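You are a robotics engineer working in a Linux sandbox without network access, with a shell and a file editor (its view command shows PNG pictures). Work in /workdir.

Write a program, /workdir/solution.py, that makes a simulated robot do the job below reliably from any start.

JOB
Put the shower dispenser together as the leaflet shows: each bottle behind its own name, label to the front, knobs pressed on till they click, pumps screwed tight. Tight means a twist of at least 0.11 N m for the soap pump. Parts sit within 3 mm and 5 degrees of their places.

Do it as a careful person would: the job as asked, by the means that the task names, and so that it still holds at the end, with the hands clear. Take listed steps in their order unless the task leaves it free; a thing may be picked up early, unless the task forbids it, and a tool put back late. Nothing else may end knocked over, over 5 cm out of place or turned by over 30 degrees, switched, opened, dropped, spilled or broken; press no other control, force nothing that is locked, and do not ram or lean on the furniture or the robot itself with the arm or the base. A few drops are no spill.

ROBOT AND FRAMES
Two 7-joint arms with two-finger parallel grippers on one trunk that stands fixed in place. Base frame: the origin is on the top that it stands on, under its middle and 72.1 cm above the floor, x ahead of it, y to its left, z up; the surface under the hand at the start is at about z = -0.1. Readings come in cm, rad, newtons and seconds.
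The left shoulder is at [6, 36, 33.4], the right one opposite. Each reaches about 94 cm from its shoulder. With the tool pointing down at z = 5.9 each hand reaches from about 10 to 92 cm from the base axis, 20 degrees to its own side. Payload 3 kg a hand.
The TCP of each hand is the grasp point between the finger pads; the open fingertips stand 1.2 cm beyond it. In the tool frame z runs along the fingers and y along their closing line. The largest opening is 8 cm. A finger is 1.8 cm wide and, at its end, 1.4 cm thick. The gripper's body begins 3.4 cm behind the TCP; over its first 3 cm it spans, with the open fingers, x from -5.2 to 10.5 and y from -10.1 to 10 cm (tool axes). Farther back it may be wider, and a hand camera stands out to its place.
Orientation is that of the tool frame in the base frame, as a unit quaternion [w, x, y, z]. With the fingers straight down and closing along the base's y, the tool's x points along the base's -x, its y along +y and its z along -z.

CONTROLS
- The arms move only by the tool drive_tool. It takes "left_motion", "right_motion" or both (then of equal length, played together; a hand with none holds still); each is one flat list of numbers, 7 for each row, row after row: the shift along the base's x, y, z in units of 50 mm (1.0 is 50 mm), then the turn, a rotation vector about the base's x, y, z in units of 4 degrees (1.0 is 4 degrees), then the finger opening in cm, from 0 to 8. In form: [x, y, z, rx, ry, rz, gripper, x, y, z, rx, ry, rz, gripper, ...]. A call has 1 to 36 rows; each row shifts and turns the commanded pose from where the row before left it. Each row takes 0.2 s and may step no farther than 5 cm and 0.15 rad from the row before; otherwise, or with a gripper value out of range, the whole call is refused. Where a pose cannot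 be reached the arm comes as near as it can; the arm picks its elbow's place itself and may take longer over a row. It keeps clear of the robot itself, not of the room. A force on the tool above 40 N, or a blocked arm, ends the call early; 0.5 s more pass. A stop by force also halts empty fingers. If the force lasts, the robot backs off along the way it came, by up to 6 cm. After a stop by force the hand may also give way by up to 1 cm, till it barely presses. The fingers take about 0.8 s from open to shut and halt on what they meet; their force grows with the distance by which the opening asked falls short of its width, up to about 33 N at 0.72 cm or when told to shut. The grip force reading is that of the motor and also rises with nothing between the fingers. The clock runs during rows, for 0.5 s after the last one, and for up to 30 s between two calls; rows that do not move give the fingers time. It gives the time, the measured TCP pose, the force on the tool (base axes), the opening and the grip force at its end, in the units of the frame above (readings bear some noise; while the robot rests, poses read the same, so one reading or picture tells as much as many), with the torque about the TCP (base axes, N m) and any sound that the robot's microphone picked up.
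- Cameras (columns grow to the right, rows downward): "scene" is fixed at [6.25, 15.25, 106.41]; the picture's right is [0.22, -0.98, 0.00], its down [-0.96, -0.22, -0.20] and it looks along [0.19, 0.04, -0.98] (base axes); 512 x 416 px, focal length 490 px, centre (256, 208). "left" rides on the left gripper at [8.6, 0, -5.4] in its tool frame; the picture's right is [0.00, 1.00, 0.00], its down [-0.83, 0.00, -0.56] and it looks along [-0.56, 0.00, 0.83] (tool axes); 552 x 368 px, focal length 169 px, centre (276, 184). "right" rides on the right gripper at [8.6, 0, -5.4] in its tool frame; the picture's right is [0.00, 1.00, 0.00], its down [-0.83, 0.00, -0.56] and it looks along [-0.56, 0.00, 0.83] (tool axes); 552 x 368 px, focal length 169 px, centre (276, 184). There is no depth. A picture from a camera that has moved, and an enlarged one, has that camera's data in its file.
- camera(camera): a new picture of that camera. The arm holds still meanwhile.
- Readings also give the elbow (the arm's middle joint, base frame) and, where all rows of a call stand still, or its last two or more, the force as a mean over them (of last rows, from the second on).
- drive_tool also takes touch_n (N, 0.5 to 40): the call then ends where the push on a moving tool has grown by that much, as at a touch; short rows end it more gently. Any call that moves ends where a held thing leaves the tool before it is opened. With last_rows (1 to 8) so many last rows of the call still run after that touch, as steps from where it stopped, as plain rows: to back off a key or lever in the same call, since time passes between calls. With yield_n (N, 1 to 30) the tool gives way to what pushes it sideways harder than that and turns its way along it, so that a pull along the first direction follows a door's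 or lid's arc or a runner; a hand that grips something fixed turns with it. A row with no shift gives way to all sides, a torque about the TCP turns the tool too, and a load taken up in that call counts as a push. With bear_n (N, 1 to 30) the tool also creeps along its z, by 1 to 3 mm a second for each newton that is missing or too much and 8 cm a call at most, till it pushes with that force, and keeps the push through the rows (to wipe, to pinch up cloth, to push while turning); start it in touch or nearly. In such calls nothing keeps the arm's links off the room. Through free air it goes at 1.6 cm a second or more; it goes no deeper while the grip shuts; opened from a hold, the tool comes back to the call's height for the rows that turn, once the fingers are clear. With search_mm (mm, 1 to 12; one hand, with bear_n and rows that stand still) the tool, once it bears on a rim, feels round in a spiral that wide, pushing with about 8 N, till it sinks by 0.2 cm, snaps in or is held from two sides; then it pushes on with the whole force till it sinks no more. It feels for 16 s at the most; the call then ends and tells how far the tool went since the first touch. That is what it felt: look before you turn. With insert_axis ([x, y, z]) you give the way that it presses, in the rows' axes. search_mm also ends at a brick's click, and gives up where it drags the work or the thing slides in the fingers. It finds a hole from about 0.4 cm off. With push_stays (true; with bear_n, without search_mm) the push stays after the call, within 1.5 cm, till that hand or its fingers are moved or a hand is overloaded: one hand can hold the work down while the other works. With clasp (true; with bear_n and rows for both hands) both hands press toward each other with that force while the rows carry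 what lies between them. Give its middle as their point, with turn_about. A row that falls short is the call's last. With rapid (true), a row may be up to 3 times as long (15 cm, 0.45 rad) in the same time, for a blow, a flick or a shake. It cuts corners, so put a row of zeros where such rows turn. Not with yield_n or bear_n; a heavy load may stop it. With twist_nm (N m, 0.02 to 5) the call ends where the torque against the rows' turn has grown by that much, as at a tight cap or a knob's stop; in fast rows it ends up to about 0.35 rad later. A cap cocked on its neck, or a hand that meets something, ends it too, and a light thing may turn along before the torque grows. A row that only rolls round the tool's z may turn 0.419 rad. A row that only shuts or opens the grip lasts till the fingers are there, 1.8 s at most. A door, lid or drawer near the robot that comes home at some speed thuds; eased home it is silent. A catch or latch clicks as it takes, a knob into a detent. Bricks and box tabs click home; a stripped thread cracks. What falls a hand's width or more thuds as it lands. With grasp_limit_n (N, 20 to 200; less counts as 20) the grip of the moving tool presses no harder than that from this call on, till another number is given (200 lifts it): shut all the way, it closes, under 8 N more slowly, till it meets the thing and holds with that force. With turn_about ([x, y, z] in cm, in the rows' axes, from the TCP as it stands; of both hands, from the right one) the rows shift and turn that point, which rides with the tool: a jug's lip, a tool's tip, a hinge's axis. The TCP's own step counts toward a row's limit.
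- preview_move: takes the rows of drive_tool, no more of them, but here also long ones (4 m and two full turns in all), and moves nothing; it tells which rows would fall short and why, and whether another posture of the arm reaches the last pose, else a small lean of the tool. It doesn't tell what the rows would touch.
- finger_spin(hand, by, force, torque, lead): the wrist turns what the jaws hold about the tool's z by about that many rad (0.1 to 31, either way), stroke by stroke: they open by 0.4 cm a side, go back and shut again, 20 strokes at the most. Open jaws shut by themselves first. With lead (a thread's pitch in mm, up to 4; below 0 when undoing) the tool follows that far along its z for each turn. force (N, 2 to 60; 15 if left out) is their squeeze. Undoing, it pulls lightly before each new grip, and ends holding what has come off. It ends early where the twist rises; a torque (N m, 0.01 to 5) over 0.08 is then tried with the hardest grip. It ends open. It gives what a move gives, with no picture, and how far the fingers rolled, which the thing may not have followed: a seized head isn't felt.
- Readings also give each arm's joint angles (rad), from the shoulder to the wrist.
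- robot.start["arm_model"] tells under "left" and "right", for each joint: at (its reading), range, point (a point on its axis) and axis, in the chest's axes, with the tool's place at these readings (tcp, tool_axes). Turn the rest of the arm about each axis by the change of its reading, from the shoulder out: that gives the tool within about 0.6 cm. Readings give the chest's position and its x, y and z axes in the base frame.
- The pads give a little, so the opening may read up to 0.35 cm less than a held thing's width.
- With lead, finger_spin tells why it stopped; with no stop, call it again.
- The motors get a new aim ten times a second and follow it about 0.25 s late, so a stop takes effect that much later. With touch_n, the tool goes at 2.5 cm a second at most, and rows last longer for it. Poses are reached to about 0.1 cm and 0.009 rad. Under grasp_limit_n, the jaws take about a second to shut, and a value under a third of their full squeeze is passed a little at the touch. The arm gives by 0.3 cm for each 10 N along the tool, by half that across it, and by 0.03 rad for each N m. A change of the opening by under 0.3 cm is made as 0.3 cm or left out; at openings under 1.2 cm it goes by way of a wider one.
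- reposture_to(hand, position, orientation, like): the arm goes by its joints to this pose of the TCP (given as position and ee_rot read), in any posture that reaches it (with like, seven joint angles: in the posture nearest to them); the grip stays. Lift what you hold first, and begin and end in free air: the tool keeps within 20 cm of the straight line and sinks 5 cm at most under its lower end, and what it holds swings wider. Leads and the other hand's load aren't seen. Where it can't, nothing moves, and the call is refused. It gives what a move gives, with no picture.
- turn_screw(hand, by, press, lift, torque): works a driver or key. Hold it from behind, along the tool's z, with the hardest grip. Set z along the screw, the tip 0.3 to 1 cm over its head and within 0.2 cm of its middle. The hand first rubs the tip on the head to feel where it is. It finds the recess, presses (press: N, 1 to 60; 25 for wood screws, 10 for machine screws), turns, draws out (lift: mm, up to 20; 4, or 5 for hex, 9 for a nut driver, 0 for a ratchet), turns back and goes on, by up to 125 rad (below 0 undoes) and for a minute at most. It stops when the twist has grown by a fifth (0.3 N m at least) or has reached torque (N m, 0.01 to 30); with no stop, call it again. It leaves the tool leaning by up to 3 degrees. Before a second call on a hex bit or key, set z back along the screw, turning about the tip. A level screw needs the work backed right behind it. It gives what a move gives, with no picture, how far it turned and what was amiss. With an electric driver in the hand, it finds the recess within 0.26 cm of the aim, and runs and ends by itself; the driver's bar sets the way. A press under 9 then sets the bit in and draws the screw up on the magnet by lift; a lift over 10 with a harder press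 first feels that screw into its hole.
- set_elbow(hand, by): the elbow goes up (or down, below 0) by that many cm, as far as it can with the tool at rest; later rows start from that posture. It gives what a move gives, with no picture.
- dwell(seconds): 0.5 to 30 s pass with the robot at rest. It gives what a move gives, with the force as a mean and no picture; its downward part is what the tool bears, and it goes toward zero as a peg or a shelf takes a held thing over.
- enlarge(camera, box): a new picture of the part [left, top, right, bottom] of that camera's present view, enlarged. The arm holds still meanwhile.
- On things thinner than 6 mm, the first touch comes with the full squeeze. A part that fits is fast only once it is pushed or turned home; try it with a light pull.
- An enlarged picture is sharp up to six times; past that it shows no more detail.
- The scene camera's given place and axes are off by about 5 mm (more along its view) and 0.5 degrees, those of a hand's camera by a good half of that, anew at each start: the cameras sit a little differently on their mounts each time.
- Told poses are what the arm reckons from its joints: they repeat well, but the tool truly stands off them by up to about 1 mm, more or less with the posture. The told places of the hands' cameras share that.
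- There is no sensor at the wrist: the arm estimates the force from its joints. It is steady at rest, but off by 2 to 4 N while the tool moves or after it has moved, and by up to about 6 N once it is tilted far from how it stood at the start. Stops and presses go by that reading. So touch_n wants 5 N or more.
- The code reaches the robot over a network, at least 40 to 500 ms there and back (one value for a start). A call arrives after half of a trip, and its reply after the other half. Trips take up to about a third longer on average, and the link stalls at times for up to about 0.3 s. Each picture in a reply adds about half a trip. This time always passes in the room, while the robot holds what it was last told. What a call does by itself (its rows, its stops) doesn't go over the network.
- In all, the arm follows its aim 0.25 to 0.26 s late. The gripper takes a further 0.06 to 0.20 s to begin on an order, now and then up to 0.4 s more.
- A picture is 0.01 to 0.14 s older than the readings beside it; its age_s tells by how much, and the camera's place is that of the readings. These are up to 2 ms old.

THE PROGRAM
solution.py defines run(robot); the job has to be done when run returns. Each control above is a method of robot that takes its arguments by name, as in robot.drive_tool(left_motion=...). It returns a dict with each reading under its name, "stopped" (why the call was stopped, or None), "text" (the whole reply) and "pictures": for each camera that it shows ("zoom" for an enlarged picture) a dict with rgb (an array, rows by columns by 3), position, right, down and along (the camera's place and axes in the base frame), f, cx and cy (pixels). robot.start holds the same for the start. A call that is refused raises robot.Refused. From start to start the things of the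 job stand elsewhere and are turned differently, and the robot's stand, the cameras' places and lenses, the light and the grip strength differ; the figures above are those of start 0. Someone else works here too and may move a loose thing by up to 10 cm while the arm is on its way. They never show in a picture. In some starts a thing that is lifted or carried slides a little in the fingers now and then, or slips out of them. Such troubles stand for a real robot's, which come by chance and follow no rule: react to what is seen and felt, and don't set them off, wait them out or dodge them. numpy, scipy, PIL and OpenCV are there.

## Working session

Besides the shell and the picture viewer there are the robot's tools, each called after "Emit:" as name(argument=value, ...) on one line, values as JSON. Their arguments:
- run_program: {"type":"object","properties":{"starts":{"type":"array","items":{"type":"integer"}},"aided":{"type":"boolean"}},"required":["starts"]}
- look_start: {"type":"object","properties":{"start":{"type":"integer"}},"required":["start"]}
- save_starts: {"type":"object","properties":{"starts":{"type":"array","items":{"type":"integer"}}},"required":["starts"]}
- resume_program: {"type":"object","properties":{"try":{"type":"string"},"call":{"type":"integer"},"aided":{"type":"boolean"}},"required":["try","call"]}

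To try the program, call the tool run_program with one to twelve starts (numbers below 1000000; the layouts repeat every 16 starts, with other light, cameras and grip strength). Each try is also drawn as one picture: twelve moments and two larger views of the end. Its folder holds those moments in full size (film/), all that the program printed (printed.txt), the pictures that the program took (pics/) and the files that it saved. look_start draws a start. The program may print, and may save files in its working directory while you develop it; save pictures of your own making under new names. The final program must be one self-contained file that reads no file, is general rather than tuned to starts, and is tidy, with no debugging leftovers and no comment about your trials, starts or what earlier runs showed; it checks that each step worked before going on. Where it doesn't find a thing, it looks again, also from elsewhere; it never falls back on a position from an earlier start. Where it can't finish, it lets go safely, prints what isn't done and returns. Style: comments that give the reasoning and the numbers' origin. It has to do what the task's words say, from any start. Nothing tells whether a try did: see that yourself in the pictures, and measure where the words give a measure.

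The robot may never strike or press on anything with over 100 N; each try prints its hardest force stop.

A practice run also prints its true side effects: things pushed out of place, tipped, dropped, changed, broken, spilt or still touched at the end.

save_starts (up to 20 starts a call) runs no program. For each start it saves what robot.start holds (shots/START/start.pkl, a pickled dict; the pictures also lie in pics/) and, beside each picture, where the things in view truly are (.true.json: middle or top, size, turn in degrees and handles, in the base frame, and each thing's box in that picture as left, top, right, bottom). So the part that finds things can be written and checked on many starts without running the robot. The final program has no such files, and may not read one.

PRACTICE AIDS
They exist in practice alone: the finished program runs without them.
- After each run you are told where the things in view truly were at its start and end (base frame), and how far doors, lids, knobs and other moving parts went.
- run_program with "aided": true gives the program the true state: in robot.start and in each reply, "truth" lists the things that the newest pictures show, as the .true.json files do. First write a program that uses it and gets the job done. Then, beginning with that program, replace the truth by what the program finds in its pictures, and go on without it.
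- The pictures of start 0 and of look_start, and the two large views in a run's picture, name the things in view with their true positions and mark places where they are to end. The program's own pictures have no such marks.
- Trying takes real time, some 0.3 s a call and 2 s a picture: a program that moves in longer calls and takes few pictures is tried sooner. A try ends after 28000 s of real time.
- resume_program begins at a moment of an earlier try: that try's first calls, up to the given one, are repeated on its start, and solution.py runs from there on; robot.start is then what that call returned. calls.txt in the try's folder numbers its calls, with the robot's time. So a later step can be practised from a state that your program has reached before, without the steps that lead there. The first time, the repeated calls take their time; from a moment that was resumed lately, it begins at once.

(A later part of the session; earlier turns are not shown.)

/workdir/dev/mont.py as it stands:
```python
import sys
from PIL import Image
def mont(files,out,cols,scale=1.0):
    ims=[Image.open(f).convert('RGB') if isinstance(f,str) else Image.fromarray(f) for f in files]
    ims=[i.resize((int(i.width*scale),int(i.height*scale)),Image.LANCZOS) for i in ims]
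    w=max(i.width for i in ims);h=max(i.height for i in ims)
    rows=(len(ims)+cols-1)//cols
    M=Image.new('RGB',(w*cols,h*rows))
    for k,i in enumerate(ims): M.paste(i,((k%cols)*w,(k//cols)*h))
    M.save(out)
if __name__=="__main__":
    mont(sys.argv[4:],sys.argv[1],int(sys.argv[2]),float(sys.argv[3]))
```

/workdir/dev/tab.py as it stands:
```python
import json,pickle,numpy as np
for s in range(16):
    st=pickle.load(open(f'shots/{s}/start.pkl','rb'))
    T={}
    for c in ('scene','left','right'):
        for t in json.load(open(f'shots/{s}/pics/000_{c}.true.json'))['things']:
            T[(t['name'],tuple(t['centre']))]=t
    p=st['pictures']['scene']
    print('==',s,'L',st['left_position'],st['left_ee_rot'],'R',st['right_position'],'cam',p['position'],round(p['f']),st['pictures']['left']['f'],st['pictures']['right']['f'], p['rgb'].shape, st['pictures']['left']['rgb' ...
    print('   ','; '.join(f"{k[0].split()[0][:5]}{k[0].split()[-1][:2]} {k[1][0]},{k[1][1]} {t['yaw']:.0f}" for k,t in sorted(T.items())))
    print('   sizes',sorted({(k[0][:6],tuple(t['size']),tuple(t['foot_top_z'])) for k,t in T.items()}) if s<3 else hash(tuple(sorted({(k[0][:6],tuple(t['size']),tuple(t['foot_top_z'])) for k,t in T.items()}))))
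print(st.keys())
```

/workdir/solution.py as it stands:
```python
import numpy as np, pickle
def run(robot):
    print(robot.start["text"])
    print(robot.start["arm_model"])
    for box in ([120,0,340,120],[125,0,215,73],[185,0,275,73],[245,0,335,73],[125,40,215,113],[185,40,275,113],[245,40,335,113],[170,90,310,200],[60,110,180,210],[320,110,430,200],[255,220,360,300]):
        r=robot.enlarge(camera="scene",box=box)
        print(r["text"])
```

```bash
cd /workdir; sed -i 's/for s in range(16):/for s in map(int,__import__("sys").argv[1:]):/; /sizes/d; /st.keys/d' dev/tab.py; python3 dev/tab.py 0 16 32 9 25 41 57 73 11 27 43 | cut -c1-330; python3 dev/mont.py tmp/c.png 4 0.8 $(for i in 16 17 18 25 27 32 41 43 57 59 73 75 100 101 102 103; do echo shots/$i/pics/000_scene.png; done)
```

```text
== 0 L [41.6, 51.63, 37.5] [-0.001, 0.0, 1.0, 0.0] R [56.62, 3.22, 35.75] cam [  6.25  15.25 106.41] 490 169.0 169.0 (416, 512, 3) (368, 552, 3)
    bodybo 28.8,44.9 -89; condibo 14.3,57.1 -129; dispeca 39.4,28.3 -102; dripdi 16.3,7.1 -77; leaflle 59.0,33.9 -85; lockkn 23.1,6.1 -102; lockkn 36.1,-1.5 -98; lockiba 37.1,56.2 -84; shampbo 28.1,55.7 -43; soappu 41.9,6.4 -84; soappu 42.6,-0.5 -84; soappu 43.3,-7.5 -84
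== 16 L [40.73, 53.43, 37.36] [0.0, 0.0, 1.0, 0.0] R [54.98, 10.51, 32.3] cam [  3.63   2.39 102.7 ] 452 169.0 169.0 (416, 512, 3) (368, 552, 3)
    bodybo 28.8,44.9 -89; condibo 14.3,57.1 -129; dispeca 39.4,28.3 -102; dripdi 16.3,7.1 -77; leaflle 59.0,33.9 -85; lockkn 23.1,6.1 -102; lockkn 36.1,-1.5 -98; lockiba 37.1,56.2 -84; shampbo 28.1,55.7 -43; soappu 41.9,6.4 -84; soappu 42.6,-0.5 -84; soappu 43.3,-7.5 -84
== 32 L [33.67, 46.04, 32.69] [0.0, 0.0, 1.0, 0.0] R [51.0, 7.93, 37.45] cam [ -6.81   8.48 139.88] 572 169.0 169.0 (416, 512, 3) (368, 552, 3)
    bodybo 28.8,44.9 -89; condibo 14.3,57.1 -129; dispeca 39.4,28.3 -102; dripdi 16.3,7.1 -77; leaflle 59.0,33.9 -85; lockkn 23.1,6.1 -102; lockkn 36.1,-1.5 -98; lockiba 37.1,56.2 -84; shampbo 28.1,55.7 -43; soappu 41.9,6.4 -84; soappu 42.6,-0.5 -84; soappu 43.3,-7.5 -84
== 9 L [55.56, -7.32, 27.82] [0.001, -0.001, 1.0, 0.0] R [37.14, -46.73, 34.88] cam [ -5.39 -22.23 105.08] 515 169.0 169.0 (416, 512, 3) (368, 552, 3)
    bodybo 5.6,-10.1 -34; condibo -3.8,19.7 -77; dispeca 26.9,-14.1 -53; dripdi 33.3,-41.6 -73; leaflle 44.0,5.2 -50; lockkn 42.9,-26.8 -42; lockkn 43.8,-34.7 -44; lockiba 12.8,15.5 -42; shampbo 6.1,9.6 -8; soappu 46.3,-21.3 -47; soappu 51.0,-26.5 -47; soappu 55.8,-31.6 -47
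== 25 L [56.89, 1.97, 33.79] [0.0, 0.0, 1.0, 0.001] R [33.78, -43.43, 36.07] cam [-10.05 -15.1  103.83] 401 169.0 169.0 (416, 512, 3) (368, 552, 3)
    bodybo 5.6,-10.1 -34; condibo -3.8,19.7 -77; dispeca 26.9,-14.1 -53; dripdi 33.3,-41.6 -73; leaflle 44.0,5.2 -50; lockkn 42.9,-26.8 -42; lockkn 43.8,-34.7 -44; lockiba 12.8,15.5 -42; shampbo 6.1,9.6 -8; soappu 46.3,-21.3 -47; soappu 51.0,-26.5 -47; soappu 55.8,-31.6 -47
== 41 L [55.47, -7.51, 27.84] [0.0, 0.0, 1.0, 0.0] R [47.35, -48.32, 34.23] cam [-10.93 -13.32 104.87] 441 169.0 169.0 (416, 512, 3) (368, 552, 3)
    bodybo 5.6,-10.1 -34; condibo -3.8,19.7 -77; dispeca 26.9,-14.1 -53; dripdi 33.3,-41.6 -73; leaflle 44.0,5.2 -50; lockkn 42.9,-26.8 -42; lockkn 43.8,-34.7 -44; lockiba 12.8,15.5 -42; shampbo 6.1,9.6 -8; soappu 46.3,-21.3 -47; soappu 51.0,-26.5 -47; soappu 55.8,-31.6 -47
== 57 L [52.91, -2.83, 28.4] [0.0, 0.0, 1.0, 0.0] R [44.32, -48.6, 31.43] cam [ -4.55 -23.75 104.61] 502 169.0 169.0 (416, 512, 3) (368, 552, 3)
    bodybo 5.6,-10.1 -34; condibo -3.8,19.7 -77; dispeca 26.9,-14.1 -53; dripdi 33.3,-41.6 -73; leaflle 44.0,5.2 -50; lockkn 42.9,-26.8 -42; lockkn 43.8,-34.7 -44; lockiba 12.8,15.5 -42; shampbo 6.1,9.6 -8; soappu 46.3,-21.3 -47; soappu 51.0,-26.5 -47; soappu 55.8,-31.6 -47
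== 73 L [58.37, -0.8, 34.39] [0.0, 0.0, 1.0, 0.0] R [39.61, -53.67, 38.02] cam [ -8.4  -19.08 109.01] 425 169.0 169.0 (416, 512, 3) (368, 552, 3)
    bodybo 5.6,-10.1 -34; condibo -3.8,19.7 -77; dispeca 26.9,-14.1 -53; dripdi 33.3,-41.6 -73; leaflle 44.0,5.2 -50; lockkn 42.9,-26.8 -42; lockkn 43.8,-34.7 -44; lockiba 12.8,15.5 -42; shampbo 6.1,9.6 -8; soappu 46.3,-21.3 -47; soappu 51.0,-26.5 -47; soappu 55.8,-31.6 -47
== 11 L [62.12, -1.05, 28.46] [0.0, 0.0, 1.0, 0.0] R [44.75, -52.78, 31.88] cam [  2.71   6.18 102.22] 527 169.0 169.0 (416, 512, 3) (368, 552, 3)
    bodybo 28.0,1.5 -79; condibo 34.8,9.1 -86; dispeca 35.6,-16.7 -96; dripdi 18.8,-31.8 -110; leaflle 56.0,-23.5 -93; lockkn 26.5,-48.6 -60; lockkn 28.3,-39.8 -87; lockiba 43.1,9.4 -93; shampbo 20.5,-1.0 -90; soappu 40.1,-54.6 -93; soappu 40.4,-47.6 -93; soappu 40.8,-40.6 -93
== 27 L [47.89, -7.62, 36.56] [0.0, -0.001, 1.0, -0.001] R [46.21, -48.76, 30.55] cam [  3.18  -4.85 108.48] 572 169.0 169.0 (416, 512, 3) (368, 552, 3)
    bodybo 28.0,1.5 -79; condibo 34.8,9.1 -86; dispeca 35.6,-16.7 -96; dripdi 18.8,-31.8 -110; leaflle 56.0,-23.5 -93; lockkn 26.5,-48.6 -60; lockkn 28.3,-39.8 -87; lockiba 43.1,9.4 -93; shampbo 20.5,-1.0 -90; soappu 40.1,-54.6 -93; soappu 40.4,-47.6 -93; soappu 40.8,-40.6 -93
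== 43 L [48.43, -2.06, 37.13] [0.0, 0.001, 1.0, 0.001] R [33.79, -42.82, 34.16] cam [  3.62  10.92 105.21] 554 169.0 169.0 (416, 512, 3) (368, 552, 3)
    bodybo 28.0,1.5 -79; condibo 34.8,9.1 -86; dispeca 35.6,-16.7 -96; dripdi 18.8,-31.8 -110; leaflle 56.0,-23.5 -93; lockkn 26.5,-48.6 -60; lockkn 28.3,-39.8 -87; lockiba 43.1,9.4 -93; shampbo 20.5,-1.0 -90; soappu 40.1,-54.6 -93; soappu 40.4,-47.6 -93; soappu 40.8,-40.6 -93
```

View /workdir/tmp/c.png

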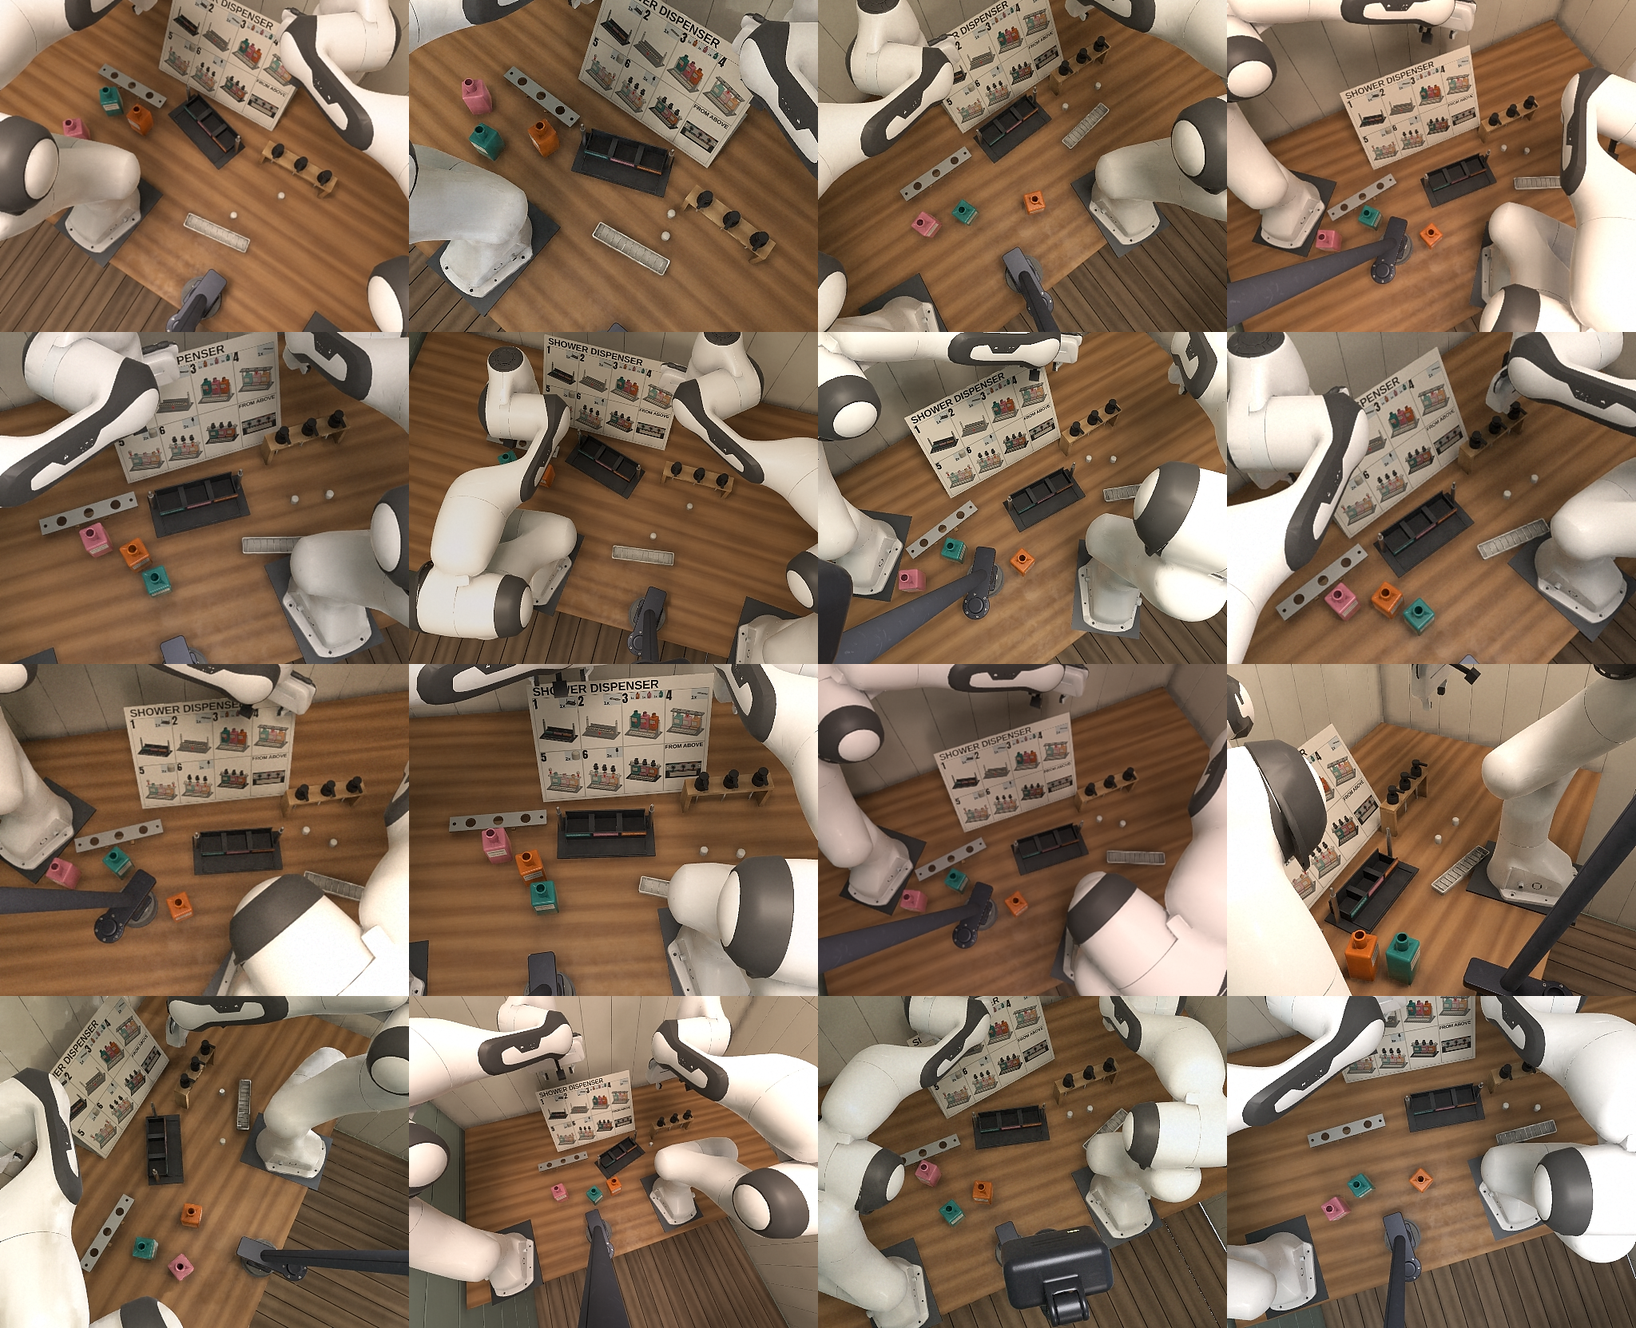

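```bash
cd /workdir; cat > dev/base.py <<'E'
import numpy as np, pickle, time, os, sys
from scipy.spatial.transform import Rotation as Rot
def q2R(q): return Rot.from_quat([q[1],q[2],q[3],q[0]]).as_matrix()
def R2q(R):
    q=Rot.from_matrix(R).as_quat(); return [float(q[3]),float(q[0]),float(q[1]),float(q[2])]
def Rz(a): return Rot.from_rotvec([0,0,a]).as_matrix()
def Ry(a): return Rot.from_rotvec([0,a,0]).as_matrix()
def Rx(a): return Rot.from_rotvec([a,0,0]).as_matrix()
D0=np.diag([-1.,1,-1])
def down(yaw,pitch=0): return Rz(yaw)@D0@Ry(pitch)
CAM=np.array([8.6,0,-5.4])
rad=np.radians
class B:
    def __init__(s,robot):
        s.r=robot; s.st=dict(robot.start); s.log=[]; s.g={'left':8,'right':8}; s.T={}
        s.upd(robot.start)
    def upd(s,r):
        s.st.update(r); return r
    def pose(s,h): return np.array(s.st[h+'_position']),q2R(s.st[h+'_ee_rot'])
    def rows(s,h,p,R,g=None,step=4.0,ang=0.13):
        p0,R0=s.pose(h)
        if R is None: R=R0
        if g is not None: s.g[h]=g
        d=np.array(p)-p0; w=Rot.from_matrix(R@R0.T).as_rotvec()
        n=int(max(1,np.ceil(np.linalg.norm(d)/step),np.ceil(np.linalg.norm(w)/ang)))
        return [list(d/n/5)+list(np.degrees(w)/n/4)+[s.g[h]]]*n
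    def go(s,h,p,R=None,g=None,step=4.0,ang=0.13,**k):
        rows=s.rows(h,p,R,g,step,ang)
        for i in range(0,len(rows),36):
            r=s.upd(s.r.drive_tool(**{h+'_motion':[float(v) for x in rows[i:i+36] for v in x]},**k))
            if r['stopped']: print('STOP',r['stopped']); break
        e=np.linalg.norm(s.pose(h)[0]-p)
        if e>0.2: print('short',e,r['text'][:300])
        return r
    def grip(s,h,g,**k):
        s.g[h]=g
        return s.upd(s.r.drive_tool(**{h+'_motion':[0,0,0,0,0,0,g]},**k))
    def pic(s,h,tag='',box=None):
        r=s.r.camera(camera=h) if box is None else s.r.enlarge(camera=h,box=[int(b) for b in box])
        p=r['pictures'][h if box is None else 'zoom']
        s.log.append(dict(p,tag=tag,hand=h,box=box,truth=r.get('truth'),st={k:v for k,v in s.st.items() if k not in('pictures','truth','text','arm_model')}))
        return p
    def zoom(s,h,X,z,tag=''):
        p,R=s.pose(h); c=p+R@CAM
        v=R.T@(np.array(X)-c); x=v[1]; y=v@[-.829,0,-.559]; d=v@[-.559,0,.829]
        u=276+169*x/d; w=184+169*y/d; a=round(276/z/3)*3; b=a*2//3
        u=int(np.clip(u,a,552-a)); w=int(np.clip(w,b,368-b))
        return s.pic(h,tag,[u-a,w-b,u+a,w+b])
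    def view(s,h,X,yaw,elev,dist,off=0.0):
        # camera looks at X from azimuth yaw (0: from the robot side), elev above horizontal
        pitch=rad(34.0)+off-(np.pi/2-elev)
        R=down(yaw,pitch)
        c=np.array(X)-dist*(Rz(yaw)@[np.cos(elev),0,-np.sin(elev)])
        return s.go(h,c-R@CAM,R)
    def save(s): pickle.dump(s.log,open('log.pkl','wb'))
def truth(r,name):
    t=r['truth']
    return [x for x in (t if isinstance(t,list) else t['things']) if x['name']==name]
E
cat dev/base.py > solution.py; cat >> solution.py <<'E'
def run(robot):
    b=B(robot); print(os.getcwd(), os.listdir('.'), os.path.exists('/workdir/dev'), os.cpu_count())
    print(str(robot.start['truth'])[:600])
    t=time.time(); r=b.go('left',[40,25,35],down(0)); print(time.time()-t, r['text'], r.keys(), r['pictures'].keys())
    c=truth(robot.start,'dispenser caddy')[0]; C=np.array(c['centre']); a=rad(c['yaw']+90)
    C[2]=3
    for yaw,el,d,off in ((0,90,32,-0.3),(0,55,30,0),(1.3,60,30,0),(-1.0,60,30,0),(0,75,25,-0.3)):
        b.view('right',C,a+yaw,rad(el),d,off)
        b.pic('right','caddy'); b.zoom('right',C,2.6,'caddy')
        for k in (-8,0,8): b.zoom('right',C+Rz(a)@[0,k,0],6,'caddy')
    t=time.time(); r=robot.camera(camera='right'); print(time.time()-t,r['text'],r.keys(),{k:v for k,v in r['pictures']['right'].items() if k!='rgb'})
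    for g in (8,4,0):
        b.grip('right',g); p,R=b.pose('right')
        b.zoom('right',p+R@[0,g/2,0],6,'finger'); b.zoom('right',p-R@[0,g/2,0],6,'finger')
    t=time.time(); r=robot.preview_move(right_motion=[-5,-2,-3,0,0,0,8]); print(time.time()-t,r)
    t=time.time(); r=robot.preview_move(right_motion=[1,0,0,0,0,0,8]); print(time.time()-t,r)
    b.save()
E
```

```text
(no output)
```

Emit:
run_program(starts=[7], aided=true)

```text
start 7: the program ran to its end; ended at 41 s after 43 calls; force stops 0; side effects: none; picture: runs/004_start7/film.png
truly, at the start (base frame, cm): dispenser caddy middle [33.5, -24.8, 5.2], turned -98.0 degrees; drip dish middle [17.9, -46.3, -0.1], turned -94.0 degrees; shampoo bottle middle [18.1, 6.4, 5.1], turned -72.0 degrees; conditioner bottle middle [14.1, 15.3, 5.1], turned -76.0 degrees; body wash bottle middle [13.9, -10.7, 5.1], turned -60.0 degrees; locking bar middle [36.3, 6.3, 0.5], turned -92.0 degrees; lock knob middle [28.1, -43.2, 0.2], turned -92.0 degrees; lock knob middle [24.5, -52.4, 0.2], turned -115.0 degrees; soap pump middle [34.6, -43.7, 6.4], turned -92.0 degrees; soap pump middle [34.4, -50.7, 6.4], turned -92.0 degrees; soap pump middle [34.2, -57.7, 6.4], turned -92.0 degrees; leaflet middle [58.3, -19.9, 12.4], turned -97.0 degrees
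truly, at the end (base frame, cm): dispenser caddy middle [33.5, -24.8, 5.2], turned -98.0 degrees; drip dish middle [17.9, -46.3, -0.1], turned -94.0 degrees; shampoo bottle middle [18.1, 6.4, 5.1], turned -72.0 degrees; conditioner bottle middle [14.1, 15.3, 5.1], turned -76.0 degrees; body wash bottle middle [13.9, -10.7, 5.1], turned -60.0 degrees; locking bar middle [36.3, 6.3, 0.5], turned -92.0 degrees; lock knob middle [28.1, -43.2, 0.2], turned -92.0 degrees; lock knob middle [24.5, -52.4, 0.2], turned -115.0 degrees; soap pump middle [34.6, -43.7, 6.4], turned -92.0 degrees; soap pump middle [34.4, -50.7, 6.4], turned -92.0 degrees; soap pump middle [34.2, -57.7, 6.4], turned -92.0 degrees; leaflet middle [58.3, -19.9, 12.4], turned -97.0 degrees
-43.2, 0.2], 'size': [1.9, 1.9, 2.0], 'yaw': -92.0, 'tilt': 0, 'foot_top_z': [-0.8, 1.2]}, {'name': 'lock knob', 'centre': [24.5, -52.4, 0.2], 'size': [1.9, 1.9, 2.0], 'yaw': -115.0, 'tilt': 0, 'foot_top_z': [-0.8, 1.2]}, {'name': 'soap pump', 'centre': [34.6, -43.7, 6.4], 'size': [3.2, 5.2, 13.3], 'yaw': -92.0, 'tilt': 0, 'foot_top_z': [-0.2, 13.1]}, {'name': 'soap pump', 'centre': [34.4, -50.7, 6.4], 'size': [3.2, 5.2, 13.3], 'yaw': -92.0, 'tilt': 0, 'foot_top_z': [-0.2, 13.1]}, {'name': 'soap pump', 'centre': [34.2, -57.7, 6.4], 'size': [3.2, 5.2, 13.3], 'yaw': -92.0, 'tilt': 0, 'foot_top_z': [-0.2, 13.1]}, {'name': 'leaflet', 'centre': [58.3, -19.9, 12.4], 'size': [42.0, 19.3, 26.5], 'yaw': -97.0, 'tilt': 0, 'foot_top_z': [-0.8, 25.7]}], 'pictures': {}}
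0.3115413188934326 {'stopped': None, 'text': 'every row is in reach', 'every row is in reach': '', 'truth': [{'name': 'dispenser caddy', 'centre': [33.5, -24.8, 5.2], 'size': [24.0, 11.1, 12.0], 'yaw': -98.0, 'tilt': 0, 'foot_top_z': [-0.8, 11.2]}, {'name': 'drip dish', 'centre': [17.9, -46.3, -0.1], 'size': [18.8, 4.0, 1.5], 'yaw': -94.0, 'tilt': 0, 'foot_top_z': [-0.8, 0.7]}, {'name': 'shampoo bottle', 'centre': [18.1, 6.4, 5.1], 'size': [5.2, 5.2, 11.9], 'yaw': -72.0, 'tilt': 0, 'foot_top_z': [-0.8, 11.1]}, {'name': 'conditioner bottle', 'centre': [14.1, 15.3, 5.1], 'size': [5.2, 5.2, 11.9], 'yaw': -76.0, 'tilt': 0, 'foot_top_z': [-0.8, 11.1]}, {'name': 'body wash bottle', 'centre': [13.9, -10.7, 5.1], 'size': [5.2, 5.2, 11.9], 'yaw': -60.0, 'tilt': 0, 'foot_top_z': [-0.8, 11.1]}, {'name': 'locking bar', 'centre': [36.3, 6.3, 0.5], 'size': [24.0, 4.0, 0.8], 'yaw': -92.0, 'tilt': 0, 'foot_top_z': [0.1, 0.9]}, {'name': 'lock knob', 'centre': [28.1, -43.2, 0.2], 'size': [1.9, 1.9, 2.0], 'yaw': -92.0, 'tilt': 0, 'foot_top_z': [-0.8, 1.2]}, {'name': 'lock knob', 'centre': [24.5, -52.4, 0.2], 'size': [1.9, 1.9, 2.0], 'yaw': -115.0, 'tilt': 0, 'foot_top_z': [-0.8, 1.2]}, {'name': 'soap pump', 'centre': [34.6, -43.7, 6.4], 'size': [3.2, 5.2, 13.3], 'yaw': -92.0, 'tilt': 0, 'foot_top_z': [-0.2, 13.1]}, {'name': 'soap pump', 'centre': [34.4, -50.7, 6.4], 'size': [3.2, 5.2, 13.3], 'yaw': -92.0, 'tilt': 0, 'foot_top_z': [-0.2, 13.1]}, {'name': 'soap pump', 'centre': [34.2, -57.7, 6.4], 'size': [3.2, 5.2, 13.3], 'yaw': -92.0, 'tilt': 0, 'foot_top_z': [-0.2, 13.1]}, {'name': 'leaflet', 'centre': [58.3, -19.9, 12.4], 'size': [42.0, 19.3, 26.5], 'yaw': -97.0, 'tilt': 0, 'foot_top_z': [-0.8, 25.7]}], 'pictures': {}}
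```

```bash
cd /workdir; cut -c1-400 runs/004_start7/printed.txt; ls runs/004_start7 runs/004_start7/pics | head -30; python3 - <<'E'
import pickle,sys
sys.path.insert(0,'dev')
from mont import mont
L=pickle.load(open('runs/004_start7/log.pkl','rb'))
mont([L[i]['rgb'] for i in (0,1,2,4,6,7,9,11,16,21,25,29)],'tmp/a.png',3)
E
```

```text
/workdir/runs/004_start7 ['.link', 'solution.py', 'printed.txt', 'pics'] True 2
[{'name': 'dispenser caddy', 'centre': [33.5, -24.8, 5.2], 'size': [24.0, 11.1, 12.0], 'yaw': -98.0, 'tilt': 0, 'foot_top_z': [-0.8, 11.2]}, {'name': 'drip dish', 'centre': [17.9, -46.3, -0.1], 'size': [18.8, 4.0, 1.5], 'yaw': -94.0, 'tilt': 0, 'foot_top_z': [-0.8, 0.7]}, {'name': 'shampoo bottle', 'centre': [18.1, 6.4, 5.1], 'size': [5.2, 5.2, 11.9], 'yaw': -72.0, 'tilt': 0, 'foot_top_z': [-0.8, 
2.0751688480377197 t: 2.5
left_position: [39.91, 24.97, 34.94]
left_ee_rot: [0.002, -0.001, 1.0, -0.001]
left_ft_force: [-0.8, -1.1, 0.2]
left_ft_torque: [0.11, -0.14, -0.16]
left_gripper_width: 8.0
left_grasp_force: 0.0
left_joint angles: [0.456, -0.625, -0.127, 2.615, -0.082, 1.145, 0.387]
left_elbow: [-4.21, 42.2, 63.79]
right_position: [6.83, -77.95, 30.35]
right_ee_rot: [0.001, 0.0, 1.0, 0.001]
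right_ft_force: [0.8, -0.2, 0.2]
right_ft_torque: [-0.09, 0.23, 0.08]
right_gripper_width: 8.0
right_grasp_force: 0.1
right_joint angles: [-1.522, -0.353, -0.028, 2.522, -0.01, 0.974, -1.543]
right_elbow: [5.59, -32.81, 65.89]
left joints allow a turn about the tool's z of: [4.887, -2.443]
chest position: [0.0, 0.01, 33.42]
chest axes: [[1.0, 0.0, 0.0], [0.0, 1.0, 0.0], [0.0, 0.0, 1.0]] dict_keys(['stopped', 'text', 't', 'left_position', 'left_ee_rot', 'left_ft_force', 'left_ft_torque', 'left_gripper_width', 'left_grasp_force', 'left_joint angles', 'left_elbow', 'right_position', 'right_ee_rot', 'right_ft_force', 'right_ft_torque', 'right_gripper_width', 'right_grasp_force', 'right_joint angles', 'right_elbow', "left
short 0.7648924071035041 t: 11.5
left_position: [39.97, 24.97, 34.97]
left_ee_rot: [0.001, -0.001, 1.0, 0.001]
left_ft_force: [-1.0, 0.6, 0.4]
left_ft_torque: [-0.18, -0.06, -0.13]
left_gripper_width: 8.0
left_grasp_force: 0.1
left_joint angles: [0.456, -0.62, -0.126, 2.609, -0.082, 1.148, 0.387]
left_elbow: [-4.03, 42.1, 6
0.9084086418151855 taken dict_keys(['stopped', 'text', 'taken', 'truth', 'pictures']) {'position': array([ 27.01, -23.95,  27.14]), 'right': array([ 1.351e-01,  9.908e-01, -5.000e-04]), 'down': array([ 0.8362, -0.1138,  0.5365]), 'along': array([ 0.5315, -0.0728, -0.8439]), 'f': 169.0, 'cx': 276.0, 'cy': 184.0, 'age_s': 0.095}
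0.5647644996643066 {'stopped': None, 'text': "right hand would fall short: row 1 (row 1: the arm would meet the robot's body; short by 23.4 cm and 0.0 rad; no clear posture reaches the last pose from here)", 'right hand would fall short': "row 1 (row 1: the arm would meet the robot's body; short by 23.4 cm and 0.0 rad; no clear posture reaches the last pose from here)", 'truth': [{'name': 'dispens
0.3115413188934326 {'stopped': None, 'text': 'every row is in reach', 'every row is in reach': '', 'truth': [{'name': 'dispenser caddy', 'centre': [33.5, -24.8, 5.2], 'size': [24.0, 11.1, 12.0], 'yaw': -98.0, 'tilt': 0, 'foot_top_z': [-0.8, 11.2]}, {'name': 'drip dish', 'centre': [17.9, -46.3, -0.1], 'size': [18.8, 4.0, 1.5], 'yaw': -94.0, 'tilt': 0, 'foot_top_z': [-0.8, 0.7]}, {'name': 'shampoo b
runs/004_start7:
calls.txt
film
film.png
log.pkl
pics
printed.txt
solution.py

runs/004_start7/pics:
000_left.json
000_left.png
000_right.json
000_right.png
000_scene.json
000_scene.png
004_right.json
004_right.png
005_zoom.json
005_zoom.png
006_zoom.json
006_zoom.png
007_zoom.json
007_zoom.png
008_zoom.json
008_zoom.png
010_right.json
010_right.png
012_zoom.json
012_zoom.png
```

View /workdir/tmp/a.png

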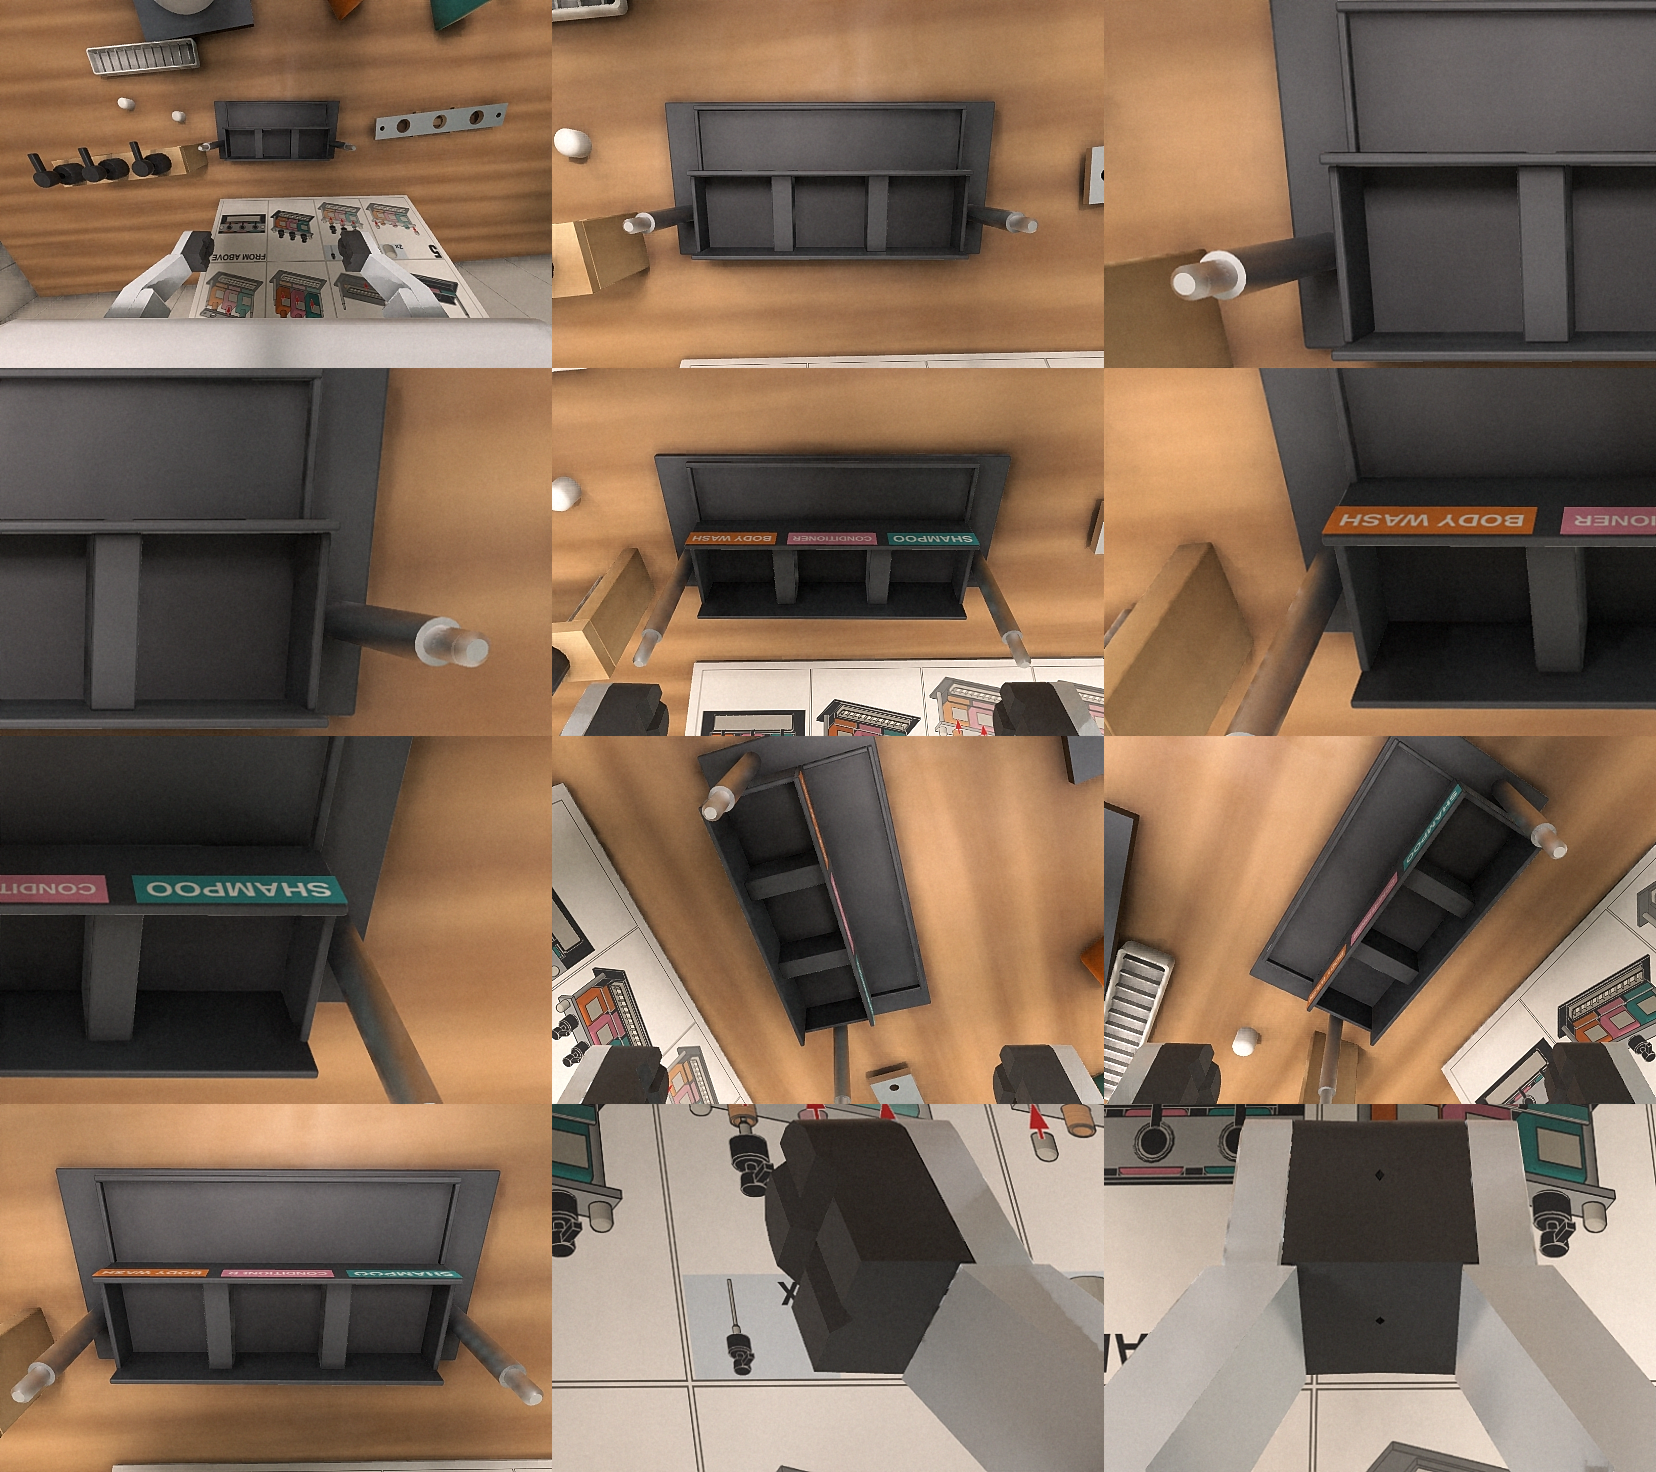

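```bash
cd /workdir; cat dev/base.py > solution.py; cat >> solution.py <<'E'
def run(robot):
    b=B(robot); S=robot.start
    r=b.go('right',[42,-40,35],down(0)); print(r['pictures'].keys())
    def look(h,X,a,views,tag,zs):
        for yaw,el,d,off in views:
            b.view(h,X,a+yaw,rad(el),d,off); b.upd(robot.dwell(seconds=0.7))
            for z,o in zs:
                if z==1: b.pic(h,tag)
                else: b.zoom(h,X+Rz(a)@np.array(o,float),z,tag)
    c=truth(S,'locking bar')[0]; a=rad(c['yaw']+90)
    look('left',np.array(c['centre']),a,((0,90,24,-0.4),(0,50,26,0),(-1.2,55,24,0),(1.2,55,24,0)),'bar',((1,0),(5,[0,7,0]),(5,[0,-7,0])))
    b.go('left',[35,10,30],down(0))
    c=truth(S,'body wash bottle')[0]; a=rad(c['yaw']+90)
    look('left',np.array(c['centre'])+[0,0,3],a,((0,90,22,-0.4),(0,50,22,0),(-1.57,30,22,0.2),(-0.8,30,22,0.2),(-2.6,50,22,0)),'bottle',((1,0),(2.5,[0,0,-3]),(6,[0,0,1])))
    b.go('left',[30,10,30],down(-1.3))
    b.go('left',[40,20,30],down(0))
    c=truth(S,'soap pump'); c=sorted(c,key=lambda t:t['centre'][1])[1]; a=rad(c['yaw']+90)
    look('right',np.array(c['centre'])+[0,0,3],a,((0,90,24,-0.4),(0,50,22,0),(0,25,22,0.3),(-1.3,35,26,0.2),(1.3,45,26,0)),'pump',((1,0),(2.5,[0,0,-3]),(6,[0,0,1])))
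    b.go('right',[38,-40,30],down(0))
    c=truth(S,'drip dish')[0]; a=rad(c['yaw']+90)
    b.go('right',[40,-40,20],down(a));b.upd(robot.dwell(seconds=0.7)); b.pic('right','dish'); b.zoom('right',c['centre'],3,'dish')
    for k in truth(S,'lock knob'): b.zoom('right',k['centre'],6,'knob')
    c=truth(S,'dispenser caddy')[0]; a=rad(c['yaw']+90)
    look('right',np.array(c['centre'])-[0,0,3],a,((0,90,30,-0.4),(0,50,28,0),(1.3,55,28,0),(-1.,55,28,0)),'caddy',((1,0),(2.4,[0,0,0]),(6,[2,-10,4])))
    b.go('right',[38,-25,35],down(0))
    b.go('left',[40,20,40],down(0))
    b.go('left',[40,15,45],down(-1.57,rad(-56)))
    for y in (0,0.8,1.57):
        b.go('right',[38,-25,35],down(y));b.upd(robot.dwell(seconds=0.7)); b.pic('left','hand'); b.zoom('left',[38,-25,45],2.5,'hand')
    b.go('left',[40,15,35],down(-2.4,rad(-56)));b.upd(robot.dwell(seconds=0.7)); b.pic('left','post')
    b.go('left',[35,35,35],down(-2.2,rad(-56)));b.upd(robot.dwell(seconds=0.7)); b.pic('left','post')
    b.save()
E
```

```text
(no output)
```

Emit:
run_program(starts=[2], aided=true)

```text
start 2: the program ran to its end; ended at 134 s after 122 calls; force stops 1, the hardest at 40 N; side effects: pressed on porch cladding with the arm or base; picture: runs/005_start2/film.png
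truly, at the start (base frame, cm): dispenser caddy middle [40.7, -19.9, 5.7], turned -82.0 degrees; drip dish middle [29.3, -40.5, 0.4], turned -75.0 degrees; shampoo bottle middle [23.4, 5.8, 5.6], turned -66.0 degrees; conditioner bottle middle [26.1, 17.1, 5.6], turned -66.0 degrees; body wash bottle middle [15.9, -12.8, 5.6], turned -105.0 degrees; locking bar middle [39.6, 8.2, 1.0], turned -84.0 degrees; lock knob middle [38.3, -38.4, 0.7], turned -95.0 degrees; lock knob middle [39.3, -51.8, 0.7], turned -117.0 degrees; soap pump middle [44.9, -41.6, 6.9], turned -84.0 degrees; soap pump middle [45.7, -48.5, 6.9], turned -84.0 degrees; soap pump middle [46.4, -55.5, 6.9], turned -84.0 degrees; leaflet middle [59.2, -25.0, 12.9], turned -84.0 degrees
truly, at the end (base frame, cm): dispenser caddy middle [40.7, -19.9, 5.7], turned -82.0 degrees; drip dish middle [29.3, -40.5, 0.4], turned -75.0 degrees; shampoo bottle middle [23.4, 5.8, 5.6], turned -66.0 degrees; conditioner bottle middle [26.1, 17.1, 5.6], turned -66.0 degrees; body wash bottle middle [15.9, -12.8, 5.6], turned -105.0 degrees; locking bar middle [39.6, 8.2, 1.0], turned -84.0 degrees; lock knob middle [38.3, -38.4, 0.7], turned -95.0 degrees; lock knob middle [39.3, -51.8, 0.7], turned -117.0 degrees; soap pump middle [44.9, -41.6, 6.9], turned -84.0 degrees; soap pump middle [45.7, -48.5, 6.9], turned -84.0 degrees; soap pump middle [46.4, -55.5, 6.9], turned -84.0 degrees; leaflet middle [59.2, -25.0, 12.9], turned -84.0 degrees
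840142 t: 92.2
left_position: [25.48, -2.99, 25.41]
left_ee_rot: [0.008, 0.848, 0.529, -0.026]
left_ft_force: [0.2, 0.1, -1.0]
left_ft_torque: [-0.08, 0.0, 0.06]
left_gripper_width: 8.0
left_grasp_force: 0.0
left_joint angles: [-0.78, 0.705, 1.906, 2.506, -0.738, 1.018, -0.38]
left_elbow: [24.5, 43.42, 59.
short 0.21933129428706472 t: 108.8
left_position: [25.55, -2.88, 25.39]
left_ee_rot: [0.009, 0.846, 0.533, -0.027]
left_ft_force: [1.9, 5.0, 0.0]
left_ft_torque: [-0.08, 0.05, 0.32]
left_gripper_width: 7.98
left_grasp_force: 0.1
left_joint angles: [-0.787, 0.707, 1.908, 2.51, -0.738, 1.018, -0.374]
left_elbow: [24.48, 43.52,
STOP stopped in row 3 (left hand): the arm was blocked (upper arm on something outside); the commanded pose is now the measured one
short 30.298603928234055 t: 116.3
left_position: [26.21, -3.17, 26.18]
left_ee_rot: [0.01, 0.819, 0.573, -0.025]
left_ft_force: [-1.2, 0.7, -0.3]
left_ft_torque: [-0.15, -0.2, 0.12]
left_gripper_width: 8.0
left_grasp_force: 0.0
left_joint angles: [-0.799, 0.686, 1.923, 2.489, -0.716, 1.021, -0.3]
left_elbow: [23.99, 43.41, 
STOP stopped in row 2 (left hand): the force on the tool passed its limit at 40 N (the readings are from after the stop); the commanded pose is now the measured one
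short 28.764570221020165 t: 117.6
left_position: [26.44, -2.62, 26.75]
left_ee_rot: [0.021, 0.818, 0.574, -0.034]
left_ft_force: [0.9, 0.1, -1.1]
left_ft_torque: [-0.04, 0.12, 0.08]
left_gripper_width: 8.0
left_grasp_force: 0.0
left_joint angles: [-0.843, 0.719, 1.951, 2.51, -0.73, 1.016, -0.3]
left_elbow: [23.99, 44.69, 59
STOP stopped in row 2 (left hand): the arm was blocked (upper arm on something outside); the commanded pose is now the measured one
short 23.707036929991904 t: 129.5
left_position: [26.46, -2.62, 26.74]
left_ee_rot: [0.021, 0.818, 0.574, -0.034]
left_ft_force: [0.8, 0.1, -1.2]
left_ft_torque: [-0.04, 0.11, 0.09]
left_gripper_width: 8.0
left_grasp_force: 0.1
left_joint angles: [-0.843, 0.719, 1.951, 2.51, -0.73, 1.016, -0.302]
left_elbow: [23.99, 44.69, 
STOP stopped in row 2 (left hand): the arm was blocked (upper arm on something outside); the commanded pose is now the measured one
short 39.449694548880856 t: 132.2
left_position: [26.4, -2.6, 26.72]
left_ee_rot: [0.02, 0.818, 0.574, -0.034]
left_ft_force: [1.4, 0.1, -1.3]
left_ft_torque: [-0.09, 0.15, 0.06]
left_gripper_width: 8.0
left_grasp_force: 0.1
left_joint angles: [-0.843, 0.719, 1.951, 2.512, -0.73, 1.016, -0.302]
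left_elbow: [23.99, 44.69, 59
```

```bash
cd /workdir; grep -E "^(short|STOP|dict|left_joint|left_elb)" runs/005_start2/printed.txt | cut -c1-150 | head -40
```

```text
dict_keys([])
STOP stopped in row 8 (left hand): the arm was blocked (upper arm on something outside); the commanded pose is now the measured one
short 14.91089199209759 t: 54.7
left_joint angles: [-0.759, 0.73, 1.897, 2.515, -0.757, 1.028, -0.48]
left_elbow: [25.2, 43.49, 58
STOP stopped in row 3 (left hand): the arm was blocked (upper arm on something outside); the commanded pose is now the measured one
short 27.59799086890203 t: 56.8
left_joint angles: [-0.778, 0.703, 1.906, 2.505, -0.737, 1.019, -0.382]
left_elbow: [24.51, 43.4
short 0.21735497699840142 t: 92.2
left_joint angles: [-0.78, 0.705, 1.906, 2.506, -0.738, 1.018, -0.38]
left_elbow: [24.5, 43.42, 59.
short 0.21933129428706472 t: 108.8
left_joint angles: [-0.787, 0.707, 1.908, 2.51, -0.738, 1.018, -0.374]
left_elbow: [24.48, 43.52,
STOP stopped in row 3 (left hand): the arm was blocked (upper arm on something outside); the commanded pose is now the measured one
short 30.298603928234055 t: 116.3
left_joint angles: [-0.799, 0.686, 1.923, 2.489, -0.716, 1.021, -0.3]
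left_elbow: [23.99, 43.41, 
STOP stopped in row 2 (left hand): the force on the tool passed its limit at 40 N (the readings are from after the stop); the commanded pose is now th
short 28.764570221020165 t: 117.6
left_joint angles: [-0.843, 0.719, 1.951, 2.51, -0.73, 1.016, -0.3]
left_elbow: [23.99, 44.69, 59
STOP stopped in row 2 (left hand): the arm was blocked (upper arm on something outside); the commanded pose is now the measured one
short 23.707036929991904 t: 129.5
left_joint angles: [-0.843, 0.719, 1.951, 2.51, -0.73, 1.016, -0.302]
left_elbow: [23.99, 44.69, 
STOP stopped in row 2 (left hand): the arm was blocked (upper arm on something outside); the commanded pose is now the measured one
short 39.449694548880856 t: 132.2
left_joint angles: [-0.843, 0.719, 1.951, 2.512, -0.73, 1.016, -0.302]
left_elbow: [23.99, 44.69, 59
```

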